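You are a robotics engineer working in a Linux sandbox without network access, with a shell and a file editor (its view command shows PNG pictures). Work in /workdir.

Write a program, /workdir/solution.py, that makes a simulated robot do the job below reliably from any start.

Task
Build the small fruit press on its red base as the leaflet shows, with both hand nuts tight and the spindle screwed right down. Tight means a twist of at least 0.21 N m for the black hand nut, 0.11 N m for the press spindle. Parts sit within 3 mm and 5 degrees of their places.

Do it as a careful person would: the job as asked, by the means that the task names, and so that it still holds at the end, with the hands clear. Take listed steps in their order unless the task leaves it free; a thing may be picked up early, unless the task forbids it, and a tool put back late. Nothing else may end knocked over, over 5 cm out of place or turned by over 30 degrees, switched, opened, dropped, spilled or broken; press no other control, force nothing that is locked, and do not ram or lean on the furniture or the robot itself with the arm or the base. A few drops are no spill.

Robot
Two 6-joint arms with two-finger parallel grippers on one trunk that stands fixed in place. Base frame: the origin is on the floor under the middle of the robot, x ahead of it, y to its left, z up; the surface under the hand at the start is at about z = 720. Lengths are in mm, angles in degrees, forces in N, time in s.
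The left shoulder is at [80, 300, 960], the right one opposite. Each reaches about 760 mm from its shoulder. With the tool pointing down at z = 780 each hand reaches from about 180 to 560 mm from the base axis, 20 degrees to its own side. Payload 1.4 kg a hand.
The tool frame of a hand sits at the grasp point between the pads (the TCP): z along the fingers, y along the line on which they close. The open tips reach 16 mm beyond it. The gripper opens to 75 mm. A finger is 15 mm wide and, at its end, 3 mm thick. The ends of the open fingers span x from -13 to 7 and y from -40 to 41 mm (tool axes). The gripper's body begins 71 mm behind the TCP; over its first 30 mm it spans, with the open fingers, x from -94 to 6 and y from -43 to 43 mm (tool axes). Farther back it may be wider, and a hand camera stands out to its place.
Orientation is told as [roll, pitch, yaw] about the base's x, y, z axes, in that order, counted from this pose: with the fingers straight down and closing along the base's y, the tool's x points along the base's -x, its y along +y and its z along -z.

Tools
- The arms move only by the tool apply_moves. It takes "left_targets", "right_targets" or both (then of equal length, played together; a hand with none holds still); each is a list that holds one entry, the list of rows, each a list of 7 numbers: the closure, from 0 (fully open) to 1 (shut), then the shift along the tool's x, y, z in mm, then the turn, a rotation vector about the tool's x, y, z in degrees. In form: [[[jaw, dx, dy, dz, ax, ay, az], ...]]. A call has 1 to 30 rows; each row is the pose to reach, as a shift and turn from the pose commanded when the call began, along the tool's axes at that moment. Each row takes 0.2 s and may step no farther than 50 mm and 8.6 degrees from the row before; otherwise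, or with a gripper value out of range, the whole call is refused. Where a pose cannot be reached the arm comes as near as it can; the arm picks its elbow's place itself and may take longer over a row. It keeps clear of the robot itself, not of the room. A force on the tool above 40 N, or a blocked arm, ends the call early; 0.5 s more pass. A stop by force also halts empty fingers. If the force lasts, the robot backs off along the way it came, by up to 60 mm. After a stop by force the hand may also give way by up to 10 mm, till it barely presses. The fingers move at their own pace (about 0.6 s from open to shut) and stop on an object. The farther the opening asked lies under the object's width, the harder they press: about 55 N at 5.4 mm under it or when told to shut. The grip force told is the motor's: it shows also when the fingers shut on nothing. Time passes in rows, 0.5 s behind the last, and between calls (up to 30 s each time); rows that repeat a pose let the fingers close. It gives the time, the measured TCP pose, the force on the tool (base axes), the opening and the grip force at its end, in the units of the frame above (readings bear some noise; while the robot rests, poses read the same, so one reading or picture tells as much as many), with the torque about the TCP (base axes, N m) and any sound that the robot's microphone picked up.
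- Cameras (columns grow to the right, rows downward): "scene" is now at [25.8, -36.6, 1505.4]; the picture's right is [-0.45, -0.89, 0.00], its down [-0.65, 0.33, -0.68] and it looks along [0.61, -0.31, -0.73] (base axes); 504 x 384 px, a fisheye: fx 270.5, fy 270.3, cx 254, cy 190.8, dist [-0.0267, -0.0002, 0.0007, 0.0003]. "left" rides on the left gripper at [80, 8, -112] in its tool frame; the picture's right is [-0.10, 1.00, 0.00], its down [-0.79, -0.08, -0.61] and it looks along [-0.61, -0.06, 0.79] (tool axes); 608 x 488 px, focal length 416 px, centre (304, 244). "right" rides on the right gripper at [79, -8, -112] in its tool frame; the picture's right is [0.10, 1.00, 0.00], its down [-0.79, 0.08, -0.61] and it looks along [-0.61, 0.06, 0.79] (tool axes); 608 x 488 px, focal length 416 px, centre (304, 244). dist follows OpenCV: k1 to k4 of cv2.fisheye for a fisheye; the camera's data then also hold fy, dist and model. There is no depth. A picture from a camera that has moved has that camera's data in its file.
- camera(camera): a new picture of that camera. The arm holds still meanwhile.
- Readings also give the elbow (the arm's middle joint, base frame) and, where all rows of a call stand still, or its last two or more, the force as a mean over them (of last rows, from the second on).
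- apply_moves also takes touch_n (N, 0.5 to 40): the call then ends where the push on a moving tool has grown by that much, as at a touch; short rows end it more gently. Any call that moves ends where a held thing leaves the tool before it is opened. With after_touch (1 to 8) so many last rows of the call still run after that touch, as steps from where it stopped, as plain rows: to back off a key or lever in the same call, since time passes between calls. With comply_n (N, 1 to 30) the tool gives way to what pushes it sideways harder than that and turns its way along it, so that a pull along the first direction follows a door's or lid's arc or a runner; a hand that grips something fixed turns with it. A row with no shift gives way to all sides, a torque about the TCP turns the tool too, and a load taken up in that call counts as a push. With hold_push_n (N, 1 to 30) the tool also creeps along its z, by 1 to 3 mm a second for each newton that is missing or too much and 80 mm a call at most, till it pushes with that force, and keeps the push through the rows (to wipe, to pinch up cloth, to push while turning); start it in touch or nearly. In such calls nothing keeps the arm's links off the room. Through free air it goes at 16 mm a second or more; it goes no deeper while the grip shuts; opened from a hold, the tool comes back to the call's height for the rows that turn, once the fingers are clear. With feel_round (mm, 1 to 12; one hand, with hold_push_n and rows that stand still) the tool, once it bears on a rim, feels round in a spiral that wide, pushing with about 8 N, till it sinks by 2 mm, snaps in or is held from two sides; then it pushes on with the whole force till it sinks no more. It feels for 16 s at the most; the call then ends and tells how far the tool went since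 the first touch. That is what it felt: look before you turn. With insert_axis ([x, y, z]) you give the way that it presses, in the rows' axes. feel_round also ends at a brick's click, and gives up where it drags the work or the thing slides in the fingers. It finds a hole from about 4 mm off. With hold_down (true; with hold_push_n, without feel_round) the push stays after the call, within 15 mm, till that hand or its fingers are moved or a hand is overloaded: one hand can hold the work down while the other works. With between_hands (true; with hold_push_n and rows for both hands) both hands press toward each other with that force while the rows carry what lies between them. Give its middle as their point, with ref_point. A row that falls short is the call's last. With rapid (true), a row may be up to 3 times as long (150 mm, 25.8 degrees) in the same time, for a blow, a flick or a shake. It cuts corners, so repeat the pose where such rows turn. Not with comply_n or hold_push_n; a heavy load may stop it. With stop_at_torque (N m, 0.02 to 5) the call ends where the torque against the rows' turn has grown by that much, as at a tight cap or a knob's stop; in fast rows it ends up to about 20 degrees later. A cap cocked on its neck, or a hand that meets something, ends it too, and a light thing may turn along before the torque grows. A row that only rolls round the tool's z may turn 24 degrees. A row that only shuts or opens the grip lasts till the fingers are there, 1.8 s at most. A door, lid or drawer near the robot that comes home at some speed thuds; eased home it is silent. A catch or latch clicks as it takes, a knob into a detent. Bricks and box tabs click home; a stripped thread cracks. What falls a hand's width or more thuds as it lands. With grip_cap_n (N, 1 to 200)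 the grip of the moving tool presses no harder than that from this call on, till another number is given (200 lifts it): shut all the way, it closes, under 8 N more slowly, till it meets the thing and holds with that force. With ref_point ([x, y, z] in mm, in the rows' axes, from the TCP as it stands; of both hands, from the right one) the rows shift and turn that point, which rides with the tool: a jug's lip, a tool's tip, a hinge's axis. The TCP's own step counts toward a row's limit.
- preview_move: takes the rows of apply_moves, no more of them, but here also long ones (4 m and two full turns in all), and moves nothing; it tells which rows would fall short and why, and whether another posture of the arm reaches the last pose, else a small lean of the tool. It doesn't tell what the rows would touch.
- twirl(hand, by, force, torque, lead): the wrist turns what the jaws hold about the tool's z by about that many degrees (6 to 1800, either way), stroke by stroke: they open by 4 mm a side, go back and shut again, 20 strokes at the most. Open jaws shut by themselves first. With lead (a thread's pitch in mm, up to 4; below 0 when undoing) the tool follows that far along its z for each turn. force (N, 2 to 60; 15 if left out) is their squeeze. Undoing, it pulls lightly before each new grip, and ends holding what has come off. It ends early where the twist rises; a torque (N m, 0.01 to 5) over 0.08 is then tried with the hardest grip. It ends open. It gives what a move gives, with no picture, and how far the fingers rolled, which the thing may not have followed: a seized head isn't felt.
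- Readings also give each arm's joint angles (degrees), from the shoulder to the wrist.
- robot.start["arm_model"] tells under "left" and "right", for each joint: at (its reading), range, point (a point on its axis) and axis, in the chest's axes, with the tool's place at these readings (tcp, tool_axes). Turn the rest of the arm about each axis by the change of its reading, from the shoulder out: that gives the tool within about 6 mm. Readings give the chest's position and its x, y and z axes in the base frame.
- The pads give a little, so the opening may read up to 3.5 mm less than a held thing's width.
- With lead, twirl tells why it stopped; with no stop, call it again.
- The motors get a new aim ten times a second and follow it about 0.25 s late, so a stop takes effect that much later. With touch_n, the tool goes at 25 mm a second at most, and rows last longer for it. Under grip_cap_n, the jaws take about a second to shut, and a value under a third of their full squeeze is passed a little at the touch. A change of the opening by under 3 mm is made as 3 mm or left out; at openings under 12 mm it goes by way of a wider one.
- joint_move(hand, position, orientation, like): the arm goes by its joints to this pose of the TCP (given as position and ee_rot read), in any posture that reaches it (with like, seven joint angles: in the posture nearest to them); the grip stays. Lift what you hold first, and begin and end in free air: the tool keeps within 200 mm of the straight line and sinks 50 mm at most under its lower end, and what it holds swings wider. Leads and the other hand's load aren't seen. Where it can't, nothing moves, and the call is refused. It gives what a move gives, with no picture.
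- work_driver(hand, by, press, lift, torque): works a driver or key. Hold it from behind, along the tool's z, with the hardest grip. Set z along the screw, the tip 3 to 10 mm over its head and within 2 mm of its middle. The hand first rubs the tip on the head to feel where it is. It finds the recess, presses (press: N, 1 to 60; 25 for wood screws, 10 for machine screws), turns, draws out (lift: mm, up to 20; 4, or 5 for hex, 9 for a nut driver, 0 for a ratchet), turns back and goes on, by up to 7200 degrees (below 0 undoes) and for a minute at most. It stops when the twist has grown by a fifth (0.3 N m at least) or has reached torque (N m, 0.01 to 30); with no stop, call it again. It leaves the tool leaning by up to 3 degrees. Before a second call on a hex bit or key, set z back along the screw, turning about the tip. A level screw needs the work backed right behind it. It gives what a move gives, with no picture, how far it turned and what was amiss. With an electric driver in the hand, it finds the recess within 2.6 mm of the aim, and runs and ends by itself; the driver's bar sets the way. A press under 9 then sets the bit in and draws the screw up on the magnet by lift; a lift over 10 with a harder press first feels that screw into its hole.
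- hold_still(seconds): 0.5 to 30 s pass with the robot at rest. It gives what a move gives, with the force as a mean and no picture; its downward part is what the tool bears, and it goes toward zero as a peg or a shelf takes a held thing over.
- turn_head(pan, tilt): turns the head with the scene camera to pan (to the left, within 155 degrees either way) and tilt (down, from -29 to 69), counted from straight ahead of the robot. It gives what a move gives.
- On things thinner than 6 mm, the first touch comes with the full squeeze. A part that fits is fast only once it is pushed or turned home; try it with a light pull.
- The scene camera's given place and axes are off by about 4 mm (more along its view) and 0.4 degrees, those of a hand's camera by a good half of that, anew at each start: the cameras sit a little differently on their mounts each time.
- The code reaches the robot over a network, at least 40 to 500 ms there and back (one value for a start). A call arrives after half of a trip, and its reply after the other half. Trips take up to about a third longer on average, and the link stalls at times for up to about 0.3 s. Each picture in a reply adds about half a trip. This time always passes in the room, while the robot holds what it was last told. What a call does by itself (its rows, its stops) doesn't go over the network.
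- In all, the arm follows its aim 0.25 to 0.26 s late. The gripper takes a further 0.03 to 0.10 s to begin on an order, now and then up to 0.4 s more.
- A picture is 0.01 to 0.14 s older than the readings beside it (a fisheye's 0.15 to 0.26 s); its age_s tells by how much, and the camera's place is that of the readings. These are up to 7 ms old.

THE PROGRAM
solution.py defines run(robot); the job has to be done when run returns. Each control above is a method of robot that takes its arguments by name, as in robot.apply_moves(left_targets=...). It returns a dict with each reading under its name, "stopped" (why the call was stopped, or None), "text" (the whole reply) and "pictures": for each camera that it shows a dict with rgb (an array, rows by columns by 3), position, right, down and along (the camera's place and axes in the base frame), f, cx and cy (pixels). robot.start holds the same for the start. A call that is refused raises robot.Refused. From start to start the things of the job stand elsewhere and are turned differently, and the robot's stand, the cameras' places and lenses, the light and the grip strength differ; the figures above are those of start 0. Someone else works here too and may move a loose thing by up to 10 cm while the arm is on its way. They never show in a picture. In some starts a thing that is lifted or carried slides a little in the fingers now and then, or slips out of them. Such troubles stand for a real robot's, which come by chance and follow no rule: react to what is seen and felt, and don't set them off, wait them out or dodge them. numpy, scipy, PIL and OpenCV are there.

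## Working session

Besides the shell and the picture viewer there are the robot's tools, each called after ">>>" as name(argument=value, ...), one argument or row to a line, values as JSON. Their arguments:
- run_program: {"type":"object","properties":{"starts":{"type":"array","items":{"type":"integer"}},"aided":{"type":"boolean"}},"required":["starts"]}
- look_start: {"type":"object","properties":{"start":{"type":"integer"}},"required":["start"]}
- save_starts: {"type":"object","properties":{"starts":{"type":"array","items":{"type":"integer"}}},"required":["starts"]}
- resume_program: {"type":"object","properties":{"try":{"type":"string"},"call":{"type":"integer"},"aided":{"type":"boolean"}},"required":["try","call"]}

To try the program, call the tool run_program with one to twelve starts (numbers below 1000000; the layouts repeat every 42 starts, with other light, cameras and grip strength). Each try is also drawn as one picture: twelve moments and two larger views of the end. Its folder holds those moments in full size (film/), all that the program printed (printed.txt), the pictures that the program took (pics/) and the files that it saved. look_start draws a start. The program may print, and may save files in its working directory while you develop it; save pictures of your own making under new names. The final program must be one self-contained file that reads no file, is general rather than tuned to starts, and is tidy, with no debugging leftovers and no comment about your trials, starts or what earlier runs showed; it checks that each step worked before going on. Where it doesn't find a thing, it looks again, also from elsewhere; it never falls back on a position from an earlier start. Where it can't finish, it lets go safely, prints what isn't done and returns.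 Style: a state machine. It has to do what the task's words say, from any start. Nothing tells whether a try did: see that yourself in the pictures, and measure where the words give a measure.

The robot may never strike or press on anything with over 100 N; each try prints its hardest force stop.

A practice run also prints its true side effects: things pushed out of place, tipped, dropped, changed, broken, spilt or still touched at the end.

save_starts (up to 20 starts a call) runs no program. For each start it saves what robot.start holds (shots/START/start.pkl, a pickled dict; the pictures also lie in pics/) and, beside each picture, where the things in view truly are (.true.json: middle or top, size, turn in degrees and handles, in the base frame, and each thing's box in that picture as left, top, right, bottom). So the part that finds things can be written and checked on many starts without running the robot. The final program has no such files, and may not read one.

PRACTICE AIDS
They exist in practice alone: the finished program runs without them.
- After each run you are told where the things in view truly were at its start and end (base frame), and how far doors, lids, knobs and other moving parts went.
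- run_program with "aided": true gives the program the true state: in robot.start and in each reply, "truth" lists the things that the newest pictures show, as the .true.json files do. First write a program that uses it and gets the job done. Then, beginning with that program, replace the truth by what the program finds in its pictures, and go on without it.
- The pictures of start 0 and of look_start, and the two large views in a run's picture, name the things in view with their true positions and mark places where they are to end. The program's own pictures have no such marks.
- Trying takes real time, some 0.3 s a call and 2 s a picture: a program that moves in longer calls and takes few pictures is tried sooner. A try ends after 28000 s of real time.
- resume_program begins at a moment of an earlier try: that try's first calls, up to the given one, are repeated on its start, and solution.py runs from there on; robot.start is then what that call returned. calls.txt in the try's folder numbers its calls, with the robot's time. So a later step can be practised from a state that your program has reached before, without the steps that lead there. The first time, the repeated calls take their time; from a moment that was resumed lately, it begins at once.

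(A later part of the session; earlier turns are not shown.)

```bash
cd /workdir && wc -l solution.py && awk 'length>124 {print FILENAME": "FNR": "length": "$0}' src/*.py
```

```text
2653 solution.py
src/f_arm.py: 313: 125:         gaps = np.min([self.room.stand.distance(carry(frame, camera) + part * distance * ways) for part in (0.3, 0.6, 1)], 0)
src/f_arm.py: 337: 125:         choices = np.array(list(itertools.product(range(-60, 61, 15), range(0, 45, 5), distance + np.array([-60, -20, 20]))))
src/g_plan.py: 19: 125:         self.cost = 0.06 * tilt + 0.12 * abs(point[0]) + 0.04 * point[2] + 0.25 * max(tilt + point[2] / 2 - 68, tilt - 38, 0)
src/h_hand.py: 50: 126:         return untwist(pose(9 * Z - down * unit(arm.tool[2, :3] * (1, 0, 1))) @ twist((0, 0, 0, roll, tip, 0)) @ pose(-9 * Z))
src/i_screw.py: 63: 128:     fit = max(map(fit_from, (height, *range(0, 16, 3))), key=lambda one: 3 * one.found[0] - 2 * one.expected[0] - abs(one.x[2]))
src/i_screw.py: 146: 125:         slack = self.arm.reach(np.array([self.frame(angle, rise, 42) for angle in range(0, 360, 45) for rise in (0, 54)]))[1]
src/i_screw.py: 195: 125:             LOG('  crank', wrap(angle - self.near), self.height, wrap(self.angle - angle), self.tip - self.centre, arm.force)
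src/j_survey.py: 154: 131:                 self.volumes[cue] = np.zeros((levels + 2 * self.rim, rows + 2 * self.rim, columns + 2 * self.rim), np.uint8), set()
src/j_survey.py: 284: 127:                 shots = [shot for shot in self.shots if shot.view.within(shot.view.project(carry(inv(shot.eye), centre)), -30)]
src/j_survey.py: 298: 125:         for match in sorted(matches, key=lambda match: 12 * (abs(match.frame[2, 3] - TABLE - heights[0]) > 3) - match.merit):
src/k_job.py: 14: 132:         return rate_places(arm, thing, spun(self.seat, self.turns)) if self.turns else rate_turns(arm, thing, self.seat, FIRST_TURN)
src/k_job.py: 110: 131:                 shots = shots[-13:] + [shoot(arm, carry(self.room.base.frame, (*spot, 0)), yaw) for spot in SURVEY_SPOTS[arm.side]]
src/k_job.py: 111: 139:             missing = Survey(self.room, close + shots, bool(self.plan)).take_stock([step.name for step in self.steps], close and step.name)
src/k_job.py: 150: 233:         LOG('MOVE', name, plan.arm.side, plan.merit, plan.grip and (plan.grip.width, plan.grip.tilt), plan.thing.frame[:3, 3], lean_of(plan.thing.frame), plan.seat is not None and plan.seat[:3, 3], 'final' if plan.final else 'shift')
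```

```bash
cd /workdir && cat src/k_job.py
```

```text
# ---------------------------------------------------------------- the job

POCKET_ORDER = (36, -36, 108, -108, 180, 0, 72, -72, 144, -144)


class Step:
    """A part that is to go to a seat, in one of the given turns."""

    def __init__(self, name, seat, turns=()):
        self.name, self.seat, self.turns = name, seat, turns
        self.thing, self.tries, self.nudges, self.offset = None, 0, 0, np.zeros(3)

    def rate(self, arm, thing):
        return rate_places(arm, thing, spun(self.seat, self.turns)) if self.turns else rate_turns(arm, thing, self.seat, FIRST_TURN)

    def filled_by(self, thing):
        return np.linalg.norm((thing.frame - self.seat)[:3, 3]) < 3.5 and not thing.fallen

    def needs_nudge(self, allowed):
        return np.linalg.norm(self.offset) > allowed + 0.1 * self.nudges and self.nudges < 10


def leaflet(base):
    steps = [Step("stave", base @ upright(0, 0, FLOOR, angle) @ pose(POCKET_RADIUS * X), HALVES) for angle in POCKET_ORDER]
    return steps + [Step("hoop", base @ pose((FLOOR + 82.7) * Z), range(0, 360, 36)),
                    Step("plunger", base @ pose(FLOOR * Z), ROUND),
                    Step("cap", base @ pose((FLOOR + STEM_TOP) * Z), ROUND),
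                    Step("crossbar", base @ upright(0, 0, SHOULDER, 90), HALVES),
                    Step("nut", base @ pose((0, POST, SHOULDER + BAR_HEIGHT))),
                    Step("nut", base @ pose((0, -POST, SHOULDER + BAR_HEIGHT))),
                    Step("spindle", base @ pose(170.3 * Z))]


class Job:
    """The state machine: each state does its work, checks it, and gives the next state."""

    def __init__(self, robot):
        self.robot, self.room = robot, Room()
        self.arms = [Arm(robot, side, self.room) for side in ("left", "right")]
        self.arms[0].partner, self.arms[1].partner = self.arms[::-1]
        self.steps, self.done, self.troubles = [], {}, []
        self.plan = self.failed = self.loss = None
        self.dice = np.random.default_rng(0)

    def run(self, state):
        while state:
            LOG('STATE', state.__name__, 't', self.robot.t, 'call', self.robot.n)
            try:
                state = state()
            except (Trouble, self.robot.Refused) as trouble:
                LOG('TROUBLE', trouble)
                self.troubles.append(str(trouble))
                self.failed = self.failed if state == self.recover else state
                state = self.recover if len(self.troubles) < 16 else self.give_up

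    @property
    def step(self):
        return self.steps[0]

    def alone(self, arm):
        arm.partner.park()
        return arm

    def rating(self, thing):
        """Rates for an arm all the free seats that the thing may go to; the sooner due, the better."""
        def rate(arm):
            seats, merits = zip(*(step.rate(arm, thing) for step in self.steps if step.name == thing.name))
            return sum(seats, []), np.vstack([merit - 3 * rank for rank, merit in enumerate(merits)])
        return rate

    def adopt(self, plan):
        """Takes up a plan, and the step that its seat belongs to."""
        self.plan = plan
        if plan.final:
            self.steps.sort(key=lambda step: np.linalg.norm((step.seat - plan.seat)[:3, 3]) > 1)

    def find_base(self):
        for arm in self.arms:
            arm.park()
        for pan, tilt in ((-5, 58), (10, 54), (-20, 54), (0, 46)):
            self.robot.turn_head(pan=pan, tilt=tilt)
            base = find_base(View(self.robot.camera(camera="scene")["pictures"]["scene"]))
            if base is not None:
                self.room.set_base(base)
                self.steps = leaflet(base)
                return self.calibrate
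        self.troubles.append("the red base is not in sight")
        return self.give_up

    def calibrate(self):
        """First from above, then, once the parts' places are known, also from low down."""
        for arm in self.arms:
            self.alone(arm).calibrate(4 if self.room.clutter else 14)
        SAVE('cal', self.robot, self)
        return self.survey if self.room.clutter else self.choose

    def survey(self):
        """Looks over the table, and closely where a part was lost; again from other sides while a part is missing."""
        step, close, shots = self.step, [], []
        for arm in self.arms:
            arm.park()
            arm.set_opening(75)
        for arm in self.arms:
            if self.loss is not None and np.linalg.norm((self.loss - arm.chain.points[0])[:2]) < 620:
                self.alone(arm)
                close += [shoot(arm, np.r_[self.loss[:2], TABLE + 20], yaw, 310) for yaw in (-45, 0, 45)]
        for yaw in (0, 40, -40):
            for arm in self.arms[::-1]:
                self.alone(arm)
                shots = shots[-13:] + [shoot(arm, carry(self.room.base.frame, (*spot, 0)), yaw) for spot in SURVEY_SPOTS[arm.side]]
            missing = Survey(self.room, close + shots, bool(self.plan)).take_stock([step.name for step in self.steps], close and step.name)
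            STOCK(self, missing)
            if not missing:
                break
        parts, self.loss, self.room.clutter = self.room.loose(step.name), None, 0.0
        if not parts:
            self.troubles.append(f"no {step.name} is in sight")
            return self.give_up
        if not self.plan:
            self.room.flat_places = [thing.frame for thing in self.room.things
                                     if thing.name in ("hoop", "plunger", "crossbar", "cap", "nut")]
            return self.calibrate
        for part in parts:
            if step.turns and step.filled_by(part):
                step.thing = part
                return self.tick_off
        return self.choose

    def choose(self):
        """Picks the part, the arm and the grip for the step. A fallen part goes first.

        One that is awkward to bring goes by way of a free place, or of the other hand.
        """
        if not self.steps:
            return self.finish
        name = self.step.name
        parts = self.room.loose(name)
        fallen = [part for part in parts if part.fallen]
        if not parts:
            return self.survey
        if name == "stave" and not fallen:
            plan = plan_staves(self.arms, parts, [step.seat for step in self.steps if step.name == name][:len(parts)])[0]
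        else:
            plan = best_of(plan_move(self.arms, part, self.rating(part)) for part in fallen or parts)
        thing, rate = plan.thing, self.rating(plan.thing)
        if plan.merit < 10 and name not in ("stave", "spindle"):
            plan = best_of([plan, plan_shift(self.arms, thing, rate)])
        if plan.merit < -18:
            plan = best_of([plan] + [plan_relay(arm, thing, rate, self.dice) for arm in self.arms])
        LOG('MOVE', name, plan.arm.side, plan.merit, plan.grip and (plan.grip.width, plan.grip.tilt), plan.thing.frame[:3, 3], lean_of(plan.thing.frame), plan.seat is not None and plan.seat[:3, 3], 'final' if plan.final else 'shift')
        if plan.merit < -40:
            raise Trouble(f"the {name} is out of reach")
        self.adopt(plan)
        return self.fetch

    def fetch(self):
        arm = self.alone(self.plan.arm)
        take(self.plan)
        arm.go(arm.column(arm.tool, 30), 10)
        return self.after_taking()

    def after_taking(self):
        return self.bring if self.plan.final else self.hand_over if self.plan.seat is None else self.shift

    def shift(self):
        set_down(self.plan.arm, self.plan.seat)
        return self.choose

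    def hand_over(self):
        giver = self.plan.arm
        plan = present(giver, self.rating(giver.load), self.dice)
        take(plan)
        self.adopt(plan)
        release(giver)
        giver.park()
        return self.bring

    def bring(self):
        plan, name = self.plan, self.step.name
        self.step.tries += 1
        view = hover(plan.arm, plan.seat, KINDS[name].rim + 7)
        if self.step.tries < 4 and holds_badly(plan.arm, plan.seat):
            return self.regrip
        if name == "cap":
            plunger = self.room.named("plunger")[0]
            fit = fit_thing(plan.arm, view, plunger, [2, 2, 1, 0.3, 0.3, 0.01])
            if fit.share[0] > 0.6:
                plunger.frame = plunger.frame @ twist(fit.x)
                plan.seat = pose(carry(plunger.frame, STEM_TOP * Z), plan.seat[:3, :3])
        elif name == "crossbar" or name in THREAD_START:
            cross_check(plan.arm, plan.seat)
        return self.fit

    def regrip(self):
        LOG('REGRIP')
        set_down(self.plan.arm, resting_place(self.plan.arm))
        return self.choose

    def fit(self):
        plan, name = self.plan, self.step.name
        if name in THREAD_START:
            start_thread(plan.arm, plan.seat)
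        elif name == "stave":
            insert_stave(plan.arm, plan.seat)
        else:
            insert(plan.arm, plan.seat, 3.0 * (name == "crossbar"))
        return self.let_go

    def let_go(self):
        self.step.thing = self.plan.thing
        release(self.plan.arm)
        return self.after_placing()

    def after_placing(self):
        return {"nut": self.screw_nut, "spindle": self.screw_spindle}.get(self.step.name, self.check)

    def check(self):
        """Looks if the part sits right down in its seat. If not, it is set in anew."""
        step, thing, seat, has_play = self.step, self.step.thing, self.plan.seat, self.step.name in NUDGES
        arm = self.alone(min(self.arms, key=lambda one: np.linalg.norm((one.tool - seat)[:3, 3])))
        for yaw in (None, 0, 35, -35):
            thing.frame = seat
            if yaw is not None:
                arm.travel(arm.lookout(carry(seat, thing.shape.points.mean(0)), yaw, 25, 260))
            view = arm.look()
            if not arm.sight_base(view) and has_play:
                continue
            fit = fit_thing(arm, view, thing, [2, 2, 6, 2, 2, 2], 10 * has_play if yaw is None else 25)
            LOG('CHECK', thing.name, fit.x, fit.found, fit.share)
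            if fit.found[0] >= 20 and fit.share[0] > 0.7:
                down, found = abs(fit.x[2]) < 3.5 and np.abs(fit.x[3:6]).max() < 4, thing.frame @ twist(fit.x)
                if down and has_play:
                    thing.frame = pose(found[:3, 3], seat[:3, :3])
                    return self.after_seating(arm, view)
                if down and np.linalg.norm(fit.x[:2]) < 3.5:
                    return self.tick_off
                if yaw is not None:
                    thing.frame, self.plan.turn, step.thing = found, 0, None
                    self.troubles.append(f"the {thing.name} does not sit right")
                    return self.fetch if step.tries < 5 else self.give_up
        step.thing = None
        raise Trouble(f"the {thing.name} is not in its place")

    def after_seating(self, arm, view):
        """A part that has play in its seat has to be in the middle of it, and so has the plunger under the cap."""
        step = self.step
        step.offset = off_centre(arm, view, step.thing, step.seat)
        if step.name == "cap":
            step.offset += off_centre(arm, view, self.room.named("plunger")[0], step.seat @ pose(-STEM_TOP * Z))
            step.offset /= 2
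        LOG('OFFSET', step.name, step.offset, step.nudges)
        return self.centre if step.needs_nudge(1.5) else self.tick_off

    def centre(self):
        self.push_to_middle(self.step)
        self.plan.seat = pose(self.step.seat[:3, 3], self.plan.seat[:3, :3])
        return self.check

    def push_to_middle(self, step):
        """Aims beyond the middle by the play that the part has in the fingers."""
        beyond = 0.5 + 0.7 * (step.name == "cap") + 0.2 * min(step.nudges, 4)
        step.nudges += 1
        plan = plan_nudge(self.arms, step.thing, step.offset)
        LOG('NUDGE', step.name, plan.arm.side, plan.merit, plan.grip.tilt, plan.turn)
        self.alone(plan.arm)
        nudge(plan, step.seat[:3, 3] - beyond * unit(step.offset))

    def review(self):
        """Before the spindle is in the way, looks if the hoop has stayed in the middle, and pushes it back if not."""
        arm, step = self.alone(self.plan.arm), self.done["hoop"]
        for yaw in (35, 0, -35):
            arm.travel(arm.lookout(carry(step.seat, step.thing.shape.middle), yaw * arm.outward, 25, 240))
            view = arm.look()
            if arm.sight_base(view):
                step.offset = off_centre(arm, view, step.thing, step.seat)
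                LOG('OFFSET review', step.offset, step.nudges)
                if not step.needs_nudge(2.0):
                    break
                self.push_to_middle(step)
                return self.review
        return self.choose

    def screw_nut(self):
        self.plan, sweep = plan_strokes(self.arms, self.step.thing, self.step.seat)
        LOG('SCREW', self.plan.arm.side, self.plan.grip.tilt, sweep, self.plan.merit)
        self.alone(self.plan.arm)
        run_nut_down(self.plan, sweep)
        return self.tick_off

    def screw_spindle(self):
        SAVE('crank', self.robot, self)
        crank = Crank(self.arms, self.step.thing, self.step.seat)
        self.alone(crank.arm).set_opening(0)
        crank.gauge()
        for _ in range(3):
            tight = crank.turn()
            crank.gauge()
            if tight and crank.height < 3:
                return self.tick_off
        raise Trouble("the spindle does not get tight")

    def inspect(self):
        """Looks from up to three sides if the part is still on its thread."""
        arm, step = self.alone(self.plan.arm), self.step
        for yaw in (0, 35, -35):
            arm.travel(arm.lookout(step.seat[:3, 3] + step.thing.shape.middle, yaw, 30, 230))
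            if gauge(arm, step.thing, step.seat, 5) is not None:
                return self.after_placing()
        step.thing, self.loss = None, step.seat[:3, 3]
        raise Trouble(f"the {step.name} has come off its thread")

    def tick_off(self):
        step = self.steps.pop(0)
        step.thing.built, self.done[step.name] = True, step
        for arm in self.arms:
            arm.snags.clear()
        SAVE(f's{len(self.steps)}', self.robot, self)
        return self.review if len(self.steps) == 1 else self.choose

    def recover(self):
        """Frees the hands and picks the work up again where the state of things allows."""
        if not self.plan:
            return self.failed
        arm = self.plan.arm
        if arm.load and not grips(arm):
            arm.load, self.loss = None, arm.tool[:3, 3]
        arm.partner.load = None
        for hand in (arm.partner, arm):
            hand.relax()
            if hand.grip and not hand.load and hand.clearance(hand.joints, others=hand.others)[0] < 15:
                hand.set_opening(max(hand.opening, hand.grip.width) + hand.grip.spare)
                hand.back_off()
        if arm.load:
            self.alone(arm)
            clear = KINDS[arm.load.name].rim + 8
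            if self.failed == self.fit and creep(arm, self.plan.seat, 4 * Z, 1.5 * Z, clear)[2] < clear - 4:
                return self.let_go
            return self.regrip if self.failed in (self.bring, self.fit, self.shift) else self.after_taking()
        if not self.steps:
            return self.finish
        if self.step.thing:
            return self.inspect if self.step.name in THREAD_START else self.check
        for hand in (arm, arm.partner):
            hand.withdraw()
        self.room.clutter = CLUTTER
        return self.survey

    def give_up(self):
        """Puts down what is held, clears the hands away and tells what is left undone."""
        for arm in self.arms:
            for action in (self.unload, Arm.park):
                try:
                    action(arm)
                except (Trouble, self.robot.Refused) as trouble:
                    self.troubles.append(str(trouble))
        print("Not done:", ", ".join(step.name for step in self.steps) or "the whole press")
        print("Last troubles:", "; ".join(self.troubles[-3:]))

    def unload(self, arm):
        if arm.load and self.plan.seat is None:
            put_back(arm)
        elif arm.load:
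            set_down(arm, resting_place(arm))

    def finish(self):
        for arm in self.arms:
            arm.park()
        print("The press is built.")
```

```bash
cd /workdir && awk 'length>120 {print FILENAME": "FNR": "length": "$0}' solution.py | head -60; cat dev/strip.py; cat dev/ed.py
```

```text
solution.py: 255: 121:     shape.hull([(a * x, b * 15.45, z) for a in (1, -1) for b in (1, -1) for x, z in ((5.9, 0), (5.9, 94.6), (3.1, 100))])
solution.py: 868: 122:     balls += [(-44, 0, -115, 40), (-44, 0, -150, 40), (0, 0, -130, 18), (30, 0, -130, 18), (58, 0, -125, 18), CAMERA_BALL]
solution.py: 960: 122:         """Of the frames straight over this one, the lowest that is high enough and well clear, else the best in reach."""
solution.py: 1071: 125:         gaps = np.min([self.room.stand.distance(carry(frame, camera) + part * distance * ways) for part in (0.3, 0.6, 1)], 0)
solution.py: 1095: 125:         choices = np.array(list(itertools.product(range(-60, 61, 15), range(0, 45, 5), distance + np.array([-60, -20, 20]))))
solution.py: 1191: 125:         self.cost = 0.06 * tilt + 0.12 * abs(point[0]) + 0.04 * point[2] + 0.25 * max(tilt + point[2] / 2 - 68, tilt - 38, 0)
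solution.py: 1214: 124: STAVE_HOLDS = [((0, 0, 92), 8, 0, 31, 4), ((0, 0, 72), 9, 0, 31, 4), ((0, 0, 86), 9, 90, 12, 6), ((0, 0, 72), 9, 90, 12, 6)]
solution.py: 1218: 124: BAR_PINCHES = [((x, 0, 9), 4, 0, width, roll) for x in (-85, -50, 50, 85) for width, roll in ((34, 0), (18, 90), (18, -90))]
solution.py: 1259: 123:         room = np.min([arm.clearance(joints[some], gap, ignore, laden=False, berth=arm.room.berth) for gap in openings], 0)
solution.py: 1497: 126:         return untwist(pose(9 * Z - down * unit(arm.tool[2, :3] * (1, 0, 1))) @ twist((0, 0, 0, roll, tip, 0)) @ pose(-9 * Z))
solution.py: 1831: 123:         fit = Fit(view, [thing.shape], lambda x: [placed @ upright(*x)], [1, 1, 5, 90 if handle else 0.01], screens, start)
solution.py: 1836: 128:     fit = max(map(fit_from, (height, *range(0, 16, 3))), key=lambda one: 3 * one.found[0] - 2 * one.expected[0] - abs(one.x[2]))
solution.py: 1915: 125:         slack = self.arm.reach(np.array([self.frame(angle, rise, 42) for angle in range(0, 360, 45) for rise in (0, 54)]))[1]
solution.py: 2004: 121: # For each part: its paint, the heights at which it may stand (the likeliest first), and by what step its turn is sought.
solution.py: 2083: 124:         mapping = [[fx, 0, cx], [0, fy, cy], [0, 0, 1]] @ np.c_[cell * back[:3, 1], cell * back[:3, 0], carry(back, corner)]
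solution.py: 2124: 131:                 self.volumes[cue] = np.zeros((levels + 2 * self.rim, rows + 2 * self.rim, columns + 2 * self.rim), np.uint8), set()
solution.py: 2252: 127:                 shots = [shot for shot in self.shots if shot.view.within(shot.view.project(carry(inv(shot.eye), centre)), -30)]
solution.py: 2265: 125:         for match in sorted(matches, key=lambda match: 12 * (abs(match.frame[2, 3] - TABLE - heights[0]) > 3) - match.merit):
solution.py: 2307: 132:         return rate_places(arm, thing, spun(self.seat, self.turns)) if self.turns else rate_turns(arm, thing, self.seat, FIRST_TURN)
solution.py: 2317: 123:     steps = [Step("stave", base @ upright(0, 0, FLOOR, angle) @ pose(POCKET_RADIUS * X), HALVES) for angle in POCKET_ORDER]
solution.py: 2400: 131:                 shots = shots[-13:] + [shoot(arm, carry(self.room.base.frame, (*spot, 0)), yaw) for spot in SURVEY_SPOTS[arm.side]]
solution.py: 2401: 139:             missing = Survey(self.room, close + shots, bool(self.plan)).take_stock([step.name for step in self.steps], close and step.name)
solution.py: 2431: 121:             plan = plan_staves(self.arms, parts, [step.seat for step in self.steps if step.name == name][:len(parts)])[0]
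# builds the final solution (no debug calls) into the given path
import ast,glob,re,sys
text=''.join(open(f).read() for f in sorted(glob.glob('/workdir/src/*.py')))
out=[l for l in text.split('\n') if not re.match(r'\s*(LOG|SHOW|SAVE|SHOT|STOCK)\(',l)]
text='\n'.join(out).rstrip('\n')+'''


def run(robot):
    job = Job(robot)
    job.run(job.find_base)
'''
assert not re.search(r'LOG|SHOW|SAVE|SHOT\(|STOCK',text)
tree=ast.parse(text)
open(sys.argv[1],'w').write(text)
# crude check for unused locals and unused top-level names
names=[n.id for n in ast.walk(tree) if isinstance(n,ast.Name) and isinstance(n.ctx,ast.Load)]+[n.attr for n in ast.walk(tree) if isinstance(n,ast.Attribute) and isinstance(n.ctx,ast.Load)]
for n in ast.walk(tree):
    if isinstance(n,(ast.FunctionDef,ast.ClassDef)) and n.name not in names and not n.name.startswith('__'): print('unused def',n.name)
    if isinstance(n,ast.FunctionDef):
        st={m.id for m in ast.walk(n) if isinstance(m,ast.Name) and isinstance(m.ctx,ast.Store)}|{a.arg for a in n.args.args}
        ld={m.id for m in ast.walk(n) if isinstance(m,ast.Name) and isinstance(m.ctx,ast.Load)}
        if st-ld-{'_','self'}: print('unused local',n.name,st-ld-{'_','self'})
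for n in tree.body:
    if isinstance(n,ast.Assign):
        for m in ast.walk(n.targets[0]):
            if isinstance(m,ast.Name) and m.id not in names: print('unused const',m.id)
st={n.attr for n in ast.walk(tree) if isinstance(n,ast.Attribute) and isinstance(n.ctx,ast.Store)}
print('unused attrs',st-set(names),'lines',text.count('\n'),'longest',max(map(len,text.split('\n'))))
def sub(p,a,b,n=1):
    p='/workdir/src/'+p; s=open(p).read(); assert s.count(a)>=1,(p,a); assert n==0 or s.count(a)==1,('many',a); open(p,'w').write(s.replace(a,b))
```

```bash
cd /workdir && sed -n 1,420p solution.py
```

```text
"""Builds the small fruit press: staves, hoop, plunger, cap, crossbar, two hand nuts and the spindle.

Each arm first learns from pictures of the press's base where its hand truly is. The parts are found by
fitting their edges to the hand cameras' pictures, lined up by sight and eased home by feel.
The class Job at the end is the state machine.
"""
import contextlib
import itertools

import cv2
import numpy as np
from scipy.ndimage import maximum_filter
from scipy.optimize import linear_sum_assignment
from scipy.spatial import ConvexHull
from scipy.spatial.transform import Rotation

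# ---------------------------------------------------------------- rigid motions (mm, degrees)

X, Y, Z = np.eye(3)
DOWNWARD = np.diag([-1.0, 1.0, -1.0])


def unit(v):
    return v / np.maximum(np.linalg.norm(v, axis=-1, keepdims=True), 1e-12)


def rot(vector):
    return cv2.Rodrigues(np.radians(np.asarray(vector, float)))[0]


def rotvec(matrix):
    return Rotation.from_matrix(matrix[:3, :3]).as_rotvec(degrees=True)


def pose(position=(0, 0, 0), rotation=None):
    frame = np.eye(4)
    frame[:3, 3] = position
    if rotation is not None:
        frame[:3, :3] = rotation
    return frame


def upright(x, y, z, yaw=0.0):
    return pose((x, y, z), rot(Z * yaw))


def twist(vector):
    """The motion given by a shift and a rotation vector."""
    return pose(vector[:3], rot(vector[3:6]))


def untwist(frame):
    return np.r_[frame[:3, 3], rotvec(frame)]


def inv(frame):
    return pose(-frame[:3, :3].T @ frame[:3, 3], frame[:3, :3].T)


def carry(frame, points):
    return np.asarray(points, float) @ frame[:3, :3].T + frame[:3, 3]


def shifted(frame, vector):
    return pose(frame[:3, 3] + vector, frame[:3, :3])


def turned(frame, vector, point):
    """The frame after a turn about a point of the frame it is given in."""
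    return pose(point, rot(vector)) @ pose(-np.asarray(point, float)) @ frame


def yaw_of(frame):
    return np.degrees(np.arctan2(frame[1, 0], frame[0, 0]))


def lean_of(frame):
    return np.degrees(np.arccos(np.clip(frame[2, 2], -1, 1)))


def wrap(angle, period=360.0):
    return (angle + period / 2) % period - period / 2


def compass(angles):
    angles = np.radians(angles)
    return np.stack([np.cos(angles), np.sin(angles), np.zeros_like(angles)], -1)


# ---------------------------------------------------------------- shapes

ANY = np.zeros(3)
LIGHTER = unit(np.ones(3))
DARKER = -LIGHTER


class Shape:
    """Edge samples to be found in pictures, and convex solids that hide things and may be hit.

    Each sample has a tangent, a direction towards its own face, and the tint by which that face
    differs from what lies across the edge. A sample with a radius lies on a rod's outline.
    """

    def __init__(self):
        self.points, self.tangents, self.sides, self.tints = (np.zeros((0, 3)) for _ in range(4))
        self.radii = np.zeros(0)
        self.solids = []

    def add(self, points, tangents, sides, tint, radius=0.0):
        for name, value in zip(("points", "tangents", "sides", "tints"), (points, tangents, sides, tint)):
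            setattr(self, name, np.vstack([getattr(self, name), np.broadcast_to(value, points.shape)]))
        self.radii = np.r_[self.radii, np.full(len(points), radius)]

    def line(self, a, b, side, tint, count, radius=0.0):
        a, b = np.asarray(a, float), np.asarray(b, float)
        share = (np.arange(count)[:, None] + 0.75) / (count + 0.5)
        self.add(a + share * (b - a), unit(b - a), side, tint, radius)

    def rectangle(self, frame, half_x, half_y, tint, counts, inside=True):
        """The four edges of a rectangle; counts are the samples along x and along y."""
        for sign in (1, -1):
            way = -sign if inside else sign
            ends = carry(frame, [(-half_x, sign * half_y, 0), (half_x, sign * half_y, 0)])
            self.line(*ends, way * frame[:3, 1], tint, counts[0])
            ends = carry(frame, [(sign * half_x, -half_y, 0), (sign * half_x, half_y, 0)])
            self.line(*ends, way * frame[:3, 0], tint, counts[1])

    def circle(self, centre, radius, tint, count, inside=True, axes=np.eye(3)):
        out = compass((np.arange(count) + 0.5) * 360 / count) @ axes.T
        self.add(np.asarray(centre, float) + radius * out, np.cross(axes[:, 2], out), -out if inside else out, tint)

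    def outline(self, a, b, radius, tint, count):
        for sign in (1, -1):
            self.line(a, b, ANY, tint, count, sign * radius)

    def hull(self, corners):
        corners = np.asarray(corners, float)
        planes = np.unique(np.round(ConvexHull(corners).equations, 4), axis=0)
        middle = corners.mean(0)
        self.solids.append((planes, middle, np.linalg.norm(corners - middle, axis=1).max()))

    def box(self, frame, half_x, half_y, low, high):
        self.hull(carry(frame, list(itertools.product((-half_x, half_x), (-half_y, half_y), (low, high)))))

    def drum(self, x, y, radius, low, high):
        ring = radius * compass(np.arange(0, 360, 22.5)) + (x, y, 0)
        self.hull(np.vstack([ring + low * Z, ring + high * Z]))

    def tube(self, inner, outer, low, high):
        for angle in range(0, 360, 15):
            ends = compass(np.array([angle, angle + 15.0]))
            self.hull([r * e + z * Z for r in (inner * 1.009, outer) for e in ends for z in (low, high)])

    def capsule(self, a, b, radius):
        ball = radius * unit(np.array([way for way in itertools.product((-1.0, 0, 1), repeat=3) if any(way)]))
        self.hull(np.vstack([a + ball, b + ball]))

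    def cover(self, points, eye, margin=-0.25):
        """How far along the way from each point to the eye this shape's surface lies; 0 if the way is free."""
        shares = np.zeros(len(points))
        rays = eye - points
        ways = unit(rays)
        for planes, middle, radius in self.solids:
            near = np.flatnonzero(np.linalg.norm(np.cross(ways, middle - eye), axis=1) < radius + max(margin, 0))
            if len(near):
                height = points[near] @ planes[:, :3].T + planes[:, 3] - margin
                rate = rays[near] @ planes[:, :3].T
                cut = -height / np.where(np.abs(rate) < 1e-9, 1e-9, rate)
                enter = np.where(rate <= -1e-9, cut, 0).max(1)
                leave = np.minimum(np.where(rate > -1e-9, cut, 1).min(1), 1)
                shares[near] = np.maximum(shares[near], leave * (np.maximum(enter, 0) < leave))
        return shares

    def distance(self, points, beyond=40.0):
        """A lower bound of each point's distance from the shape, negative inside it."""
        least = np.full(len(points), beyond)
        for planes, middle, radius in self.solids:
            near = np.flatnonzero(((points - middle) ** 2).sum(1) < (radius + beyond) ** 2)
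            if len(near):
                least[near] = np.minimum(least[near], (points[near] @ planes[:, :3].T + planes[:, 3]).max(1))
        return least

    @property
    def middle(self):
        return (self.points.min(0) + self.points.max(0)) / 2

    def seen_from(self, eye):
        """The samples and their sides, with the rods' outlines as they lie for this eye."""
        points, sides = self.points.copy(), self.sides.copy()
        rods = self.radii != 0
        axis, radius = self.tangents[rods], self.radii[rods, None]
        toward = eye - points[rods]
        toward -= axis * (toward * axis).sum(1, keepdims=True)
        share = np.minimum(np.abs(radius) / np.linalg.norm(toward, axis=1, keepdims=True), 0.99)
        out = np.sign(radius) * np.cross(axis, unit(toward)) * np.sqrt(1 - share ** 2) + unit(toward) * share
        points[rods] += np.abs(radius) * out
        sides[rods] = -out
        return points, sides


# ---------------------------------------------------------------- the kit (each frame at the part's foot)

TABLE = 720.0
FLOOR = 26.0
POCKET_RADIUS = 64.0
POST = 105.0
SHOULDER = 175.0
STEM_TOP = 129.3
BAR_HEIGHT = 18.0
HANDLE = 63.0
SLOT_STEP = 43.0
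SLOTS = [pose((SLOT_STEP * slot, 0, 8)) for slot in range(-2, 3)]


def make_base():
    shape = Shape()
    for angle in range(0, 360, 36):
        frame = upright(0, 0, 0, angle)
        out, along = frame[:3, 0], frame[:3, 1]
        for radius, way in ((54.3, 1), (56.5, -1), (71.55, 1), (73.6, -1)):
            shape.line(*carry(frame, [(radius, -15, 49.2), (radius, 15, 49.2)]), way * out, LIGHTER, 7)
        shape.line(*carry(frame, [(54.65, -15, 25.05), (54.65, 15, 25.05)]), Z, DARKER, 5)
        for sign, (width, way) in itertools.product((1, -1), ((15.7, 1), (18.35, -1))):
            ends = carry(frame, [(59, sign * width, 47), (70, sign * width, 47)])
            shape.line(*ends, sign * way * along, LIGHTER, 3)
        for sign in (1, -1):
            shape.box(frame @ pose((POCKET_RADIUS, sign * 17.0, 0)), 9, 1.33, 20, 47)
            shape.box(frame @ pose((POCKET_RADIUS + sign * 8.6, 0, 0)), 1.05, 15.6, 20, 49.2)
    shape.circle((0, 0, 37.15), 89, ANY, 72)
    shape.circle((0, 0, 37.15), 84.7, LIGHTER, 72, inside=False)
    shape.tube(84.7, 89, 18, 37.15)
    shape.box(pose((-97, 0, 0)), 11.5, 12.5, 18, 35.5)
    shape.rectangle(pose((0, 0, 18.15)), 94.55, 124.05, ANY, (16, 20))
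    shape.box(np.eye(4), 94.55, 124.05, 0, 18.15)
    for y in (POST, -POST):
        shape.outline((0, y, 28), (0, y, 172), 8.67, DARKER, 22)
        shape.circle((0, y, 174.05), 8.67, DARKER, 12)
        shape.outline((0, y, 178), (0, y, 198), 4.95, ANY, 5)
        shape.circle((0, y, 200.45), 4.95, ANY, 8)
        shape.drum(0, y, 8.67, 18, 174.05)
        shape.drum(0, y, 4.95, 174.05, 200.45)
    return shape


def make_stave():
    shape = Shape()
    for a, b in itertools.product((1, -1), repeat=2):
        shape.line((a * 5.9, b * 15.45, 0), (a * 5.9, b * 15.45, 94.6), ANY, ANY, 20)
        shape.line((a * 5.9, b * 15.45, 94.6), (a * 3.1, b * 15.45, 100), ANY, ANY, 4)
    for a in (1, -1):
        for x, z in ((5.9, 94.6), (3.1, 100), (5.9, 0)):
            shape.line((a * x, -15.45, z), (a * x, 15.45, z), ANY, ANY, 7)
        for x, z in ((3.1, 100), (5.9, 0)):
            shape.line((-x, a * 15.45, z), (x, a * 15.45, z), ANY, ANY, 4)
    shape.hull([(a * x, b * 15.45, z) for a in (1, -1) for b in (1, -1) for x, z in ((5.9, 0), (5.9, 94.6), (3.1, 100))])
    return shape


def make_rack():
    shape = Shape()
    ends = [-105] + [SLOT_STEP * slot + side * 6.5 for slot in range(-2, 3) for side in (-1, 1)] + [105]
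    for low, high in zip(ends[::2], ends[1::2]):
        block = pose(((low + high) / 2, 0, 26))
        shape.rectangle(block, (high - low) / 2, 21, LIGHTER, (4, 6))
        shape.box(block, (high - low) / 2, 21, -18, 0)
    shape.box(np.eye(4), 105, 22, 0, 8)
    return shape


def make_full_rack():
    shape, stave = make_rack(), make_stave()
    for slot in SLOTS:
        shape.add(carry(slot, stave.points), stave.tangents, stave.sides, ANY)
        shape.box(slot, 5.9, 15.45, 0, 97)
    return shape


def make_hoop():
    shape = Shape()
    shape.circle((0, 0, 20), 76.5, DARKER, 60)
    shape.circle((0, 0, 0), 76.5, ANY, 60)
    shape.circle((0, 0, 20), 60.8, ANY, 60, inside=False)
    shape.circle((0, 0, 0), 74, ANY, 60, inside=False)
    shape.tube(60.8, 76.5, 15, 20)
    shape.tube(73.8, 76.5, 0, 20)
    return shape


def make_plunger():
    shape = Shape()
    for radius, z, count in ((52, 2.5, 40), (52, 15.6, 40), (50, 17.7, 40), (13.9, 17.7, 16), (13.9, STEM_TOP, 20),
                             (6.2, STEM_TOP, 12), (4.8, 139, 12)):
        shape.circle((0, 0, z), radius, ANY, count)
    shape.outline((0, 0, 18), (0, 0, STEM_TOP), 13.9, ANY, 24)
    shape.outline((0, 0, STEM_TOP), (0, 0, 137.5), 6.2, ANY, 3)
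    shape.drum(0, 0, 52, 0, 15.6)
    shape.drum(0, 0, 13.9, 15.6, STEM_TOP)
    shape.drum(0, 0, 6.2, STEM_TOP, 137.5)
    return shape


def make_cap():
    shape = Shape()
    shape.circle((0, 0, 0), 15, ANY, 32)
    shape.circle((0, 0, 0), 6.8, ANY, 20)
    shape.circle((0, 0, 14), 14.1, ANY, 32)
    shape.outline((0, 0, 0), (0, 0, 13), 15, ANY, 5)
    shape.drum(0, 0, 15, 0, 13.2)
    return shape


def make_bar():
    shape = Shape()
    shape.rectangle(pose((0, 0, BAR_HEIGHT)), 122, 16.85, ANY, (40, 8))
    shape.rectangle(pose(0.8 * Z), 122, 16.85, ANY, (40, 8))
    for x, radius in ((POST, 5.45), (-POST, 5.45), (0, 6.45)):
        shape.circle((x, 0, BAR_HEIGHT), radius, DARKER, 16)
    shape.box(np.eye(4), 122, 17, 0, BAR_HEIGHT)
    return shape


def make_nut():
    shape = Shape()
    shape.circle((0, 0, 6), 16, ANY, 32)
    shape.circle((0, 0, 20), 15.9, ANY, 32)
    shape.circle((0, 0, 20), 5.1, ANY, 16)
    shape.circle((0, 0, 0), 5.1, ANY, 16)
    shape.circle((0, 0, 0), 11, ANY, 24)
    shape.outline((0, 0, 6), (0, 0, 20), 16, DARKER, 5)
    shape.drum(0, 0, 16, 6, 20)
    shape.drum(0, 0, 11, 0, 6)
    return shape


def make_spindle():
    shape = Shape()
    for radius, z, count in ((5.5, 0.8, 12), (13.75, 53.55, 24), (13.6, 71.45, 24)):
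        shape.circle((0, 0, z), radius, ANY, count)
    shape.outline((0, 0, 53.55), (0, 0, 71.45), 13.75, DARKER, 6)
    shape.outline((0, 0, 3), (0, 0, 53.55), 5.9, ANY, 12)
    for sign in (1, -1):
        shape.outline((sign * 14, 0, HANDLE), (sign * 34.5, 0, HANDLE), 5.4, DARKER, 8)
        shape.circle((sign * 36.2, 0, HANDLE), 4.9, DARKER, 14, axes=rot(90 * Y))
    shape.drum(0, 0, 13.7, 53.55, 71.45)
    shape.drum(0, 0, 5.6, 0.8, 53.55)
    shape.hull([(x, 5.1 * y, HANDLE + 5.1 * z) for y, z, _ in compass(np.arange(0, 360, 30)) for x in (-36.2, 36.2)])
    return shape


def make_holder():
    shape = Shape()
    shape.drum(0, 0, 16, 0, 25)
    return shape


def make_fingers(opening):
    """The fingers' outline, as the hand's own camera sees it, in the tool's frame."""
    shape = Shape()
    for sign in (1, -1):
        tip, knee, root, back_tip, back_root = (
            (x, sign * (opening / 2 + y), z) for x, y, z in
            ((6.3, 2.4, 15), (6.3, 7.45, -12.67), (6.3, 22.26, -48), (-9.5, 0.5, 15), (-47, 1.75, -33)))
        shape.line(tip, knee, -sign * Y, DARKER, 10)
        shape.line(knee, root, -sign * Y, DARKER, 14)
        shape.line(back_tip, back_root, sign * Y, DARKER, 14)
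    return shape


def finger_sections(opening):
    """For each finger, the corners of its cross-sections from the tip back."""
    sections = ((15.5, -8.5, 2.4), (-12.7, -31, 7.5), (-48, -64, 22.3), (-64, -74, 23))
    return np.array([[[(x, sign * (opening / 2 + y), z) for x, y in ((6.3, 0), (6.3, thick), (back, thick), (back, 0))]
                      for z, back, thick in sections] for sign in (1, -1)])


def make_gripper(opening):
    shape = Shape()
    for finger in finger_sections(opening):
        shape.hull(finger[:2].reshape(-1, 3))
        shape.hull(finger[1:].reshape(-1, 3))
    shape.box(pose((-42, 0, 0)), 52, 45, -100, -60)
    return shape


def make_hand(opening):
    """The gripper with its wrist and its camera."""
    shape = make_gripper(opening)
    shape.capsule((-44, 0, -115), (-44, 0, -170), 42)
    shape.capsule((0, 0, -130), (84, 0, -118), 20)
    return shape


# ---------------------------------------------------------------- finding shapes in pictures

EDGE_STRENGTH = 0.035
BINS = 16


class View:
    """One picture with its lens."""

    def __init__(self, picture):
        self.rgb = cv2.GaussianBlur(np.asarray(picture["rgb"], np.float32), (0, 0), 0.6)
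        self.height, self.width = self.rgb.shape[:2]
        self.focal = np.array([picture["f"], picture.get("fy", picture["f"])])
        self.centre = np.array([picture["cx"], picture["cy"]]) - 0.5
        self.bend = picture["dist"] if picture.get("model") == "fisheye" else None
        axes = np.array([picture[key] for key in ("right", "down", "along")], float).T
        self.told = pose(picture["position"], Rotation.from_matrix(axes).as_matrix())
        self.floor = 0.2 * float(self.rgb.mean())
        self.maps = {}

    def project(self, points):
        flat = points[..., :2] / np.maximum(points[..., 2:], 1.0)
        if self.bend is not None:
            r = np.maximum(np.linalg.norm(flat, axis=-1, keepdims=True), 1e-9)
            angle = np.arctan(r)
            flat = flat / r * angle * (1 + sum(k * angle ** (2 * i + 2) for i, k in enumerate(self.bend)))
        return flat * self.focal + self.centre
```

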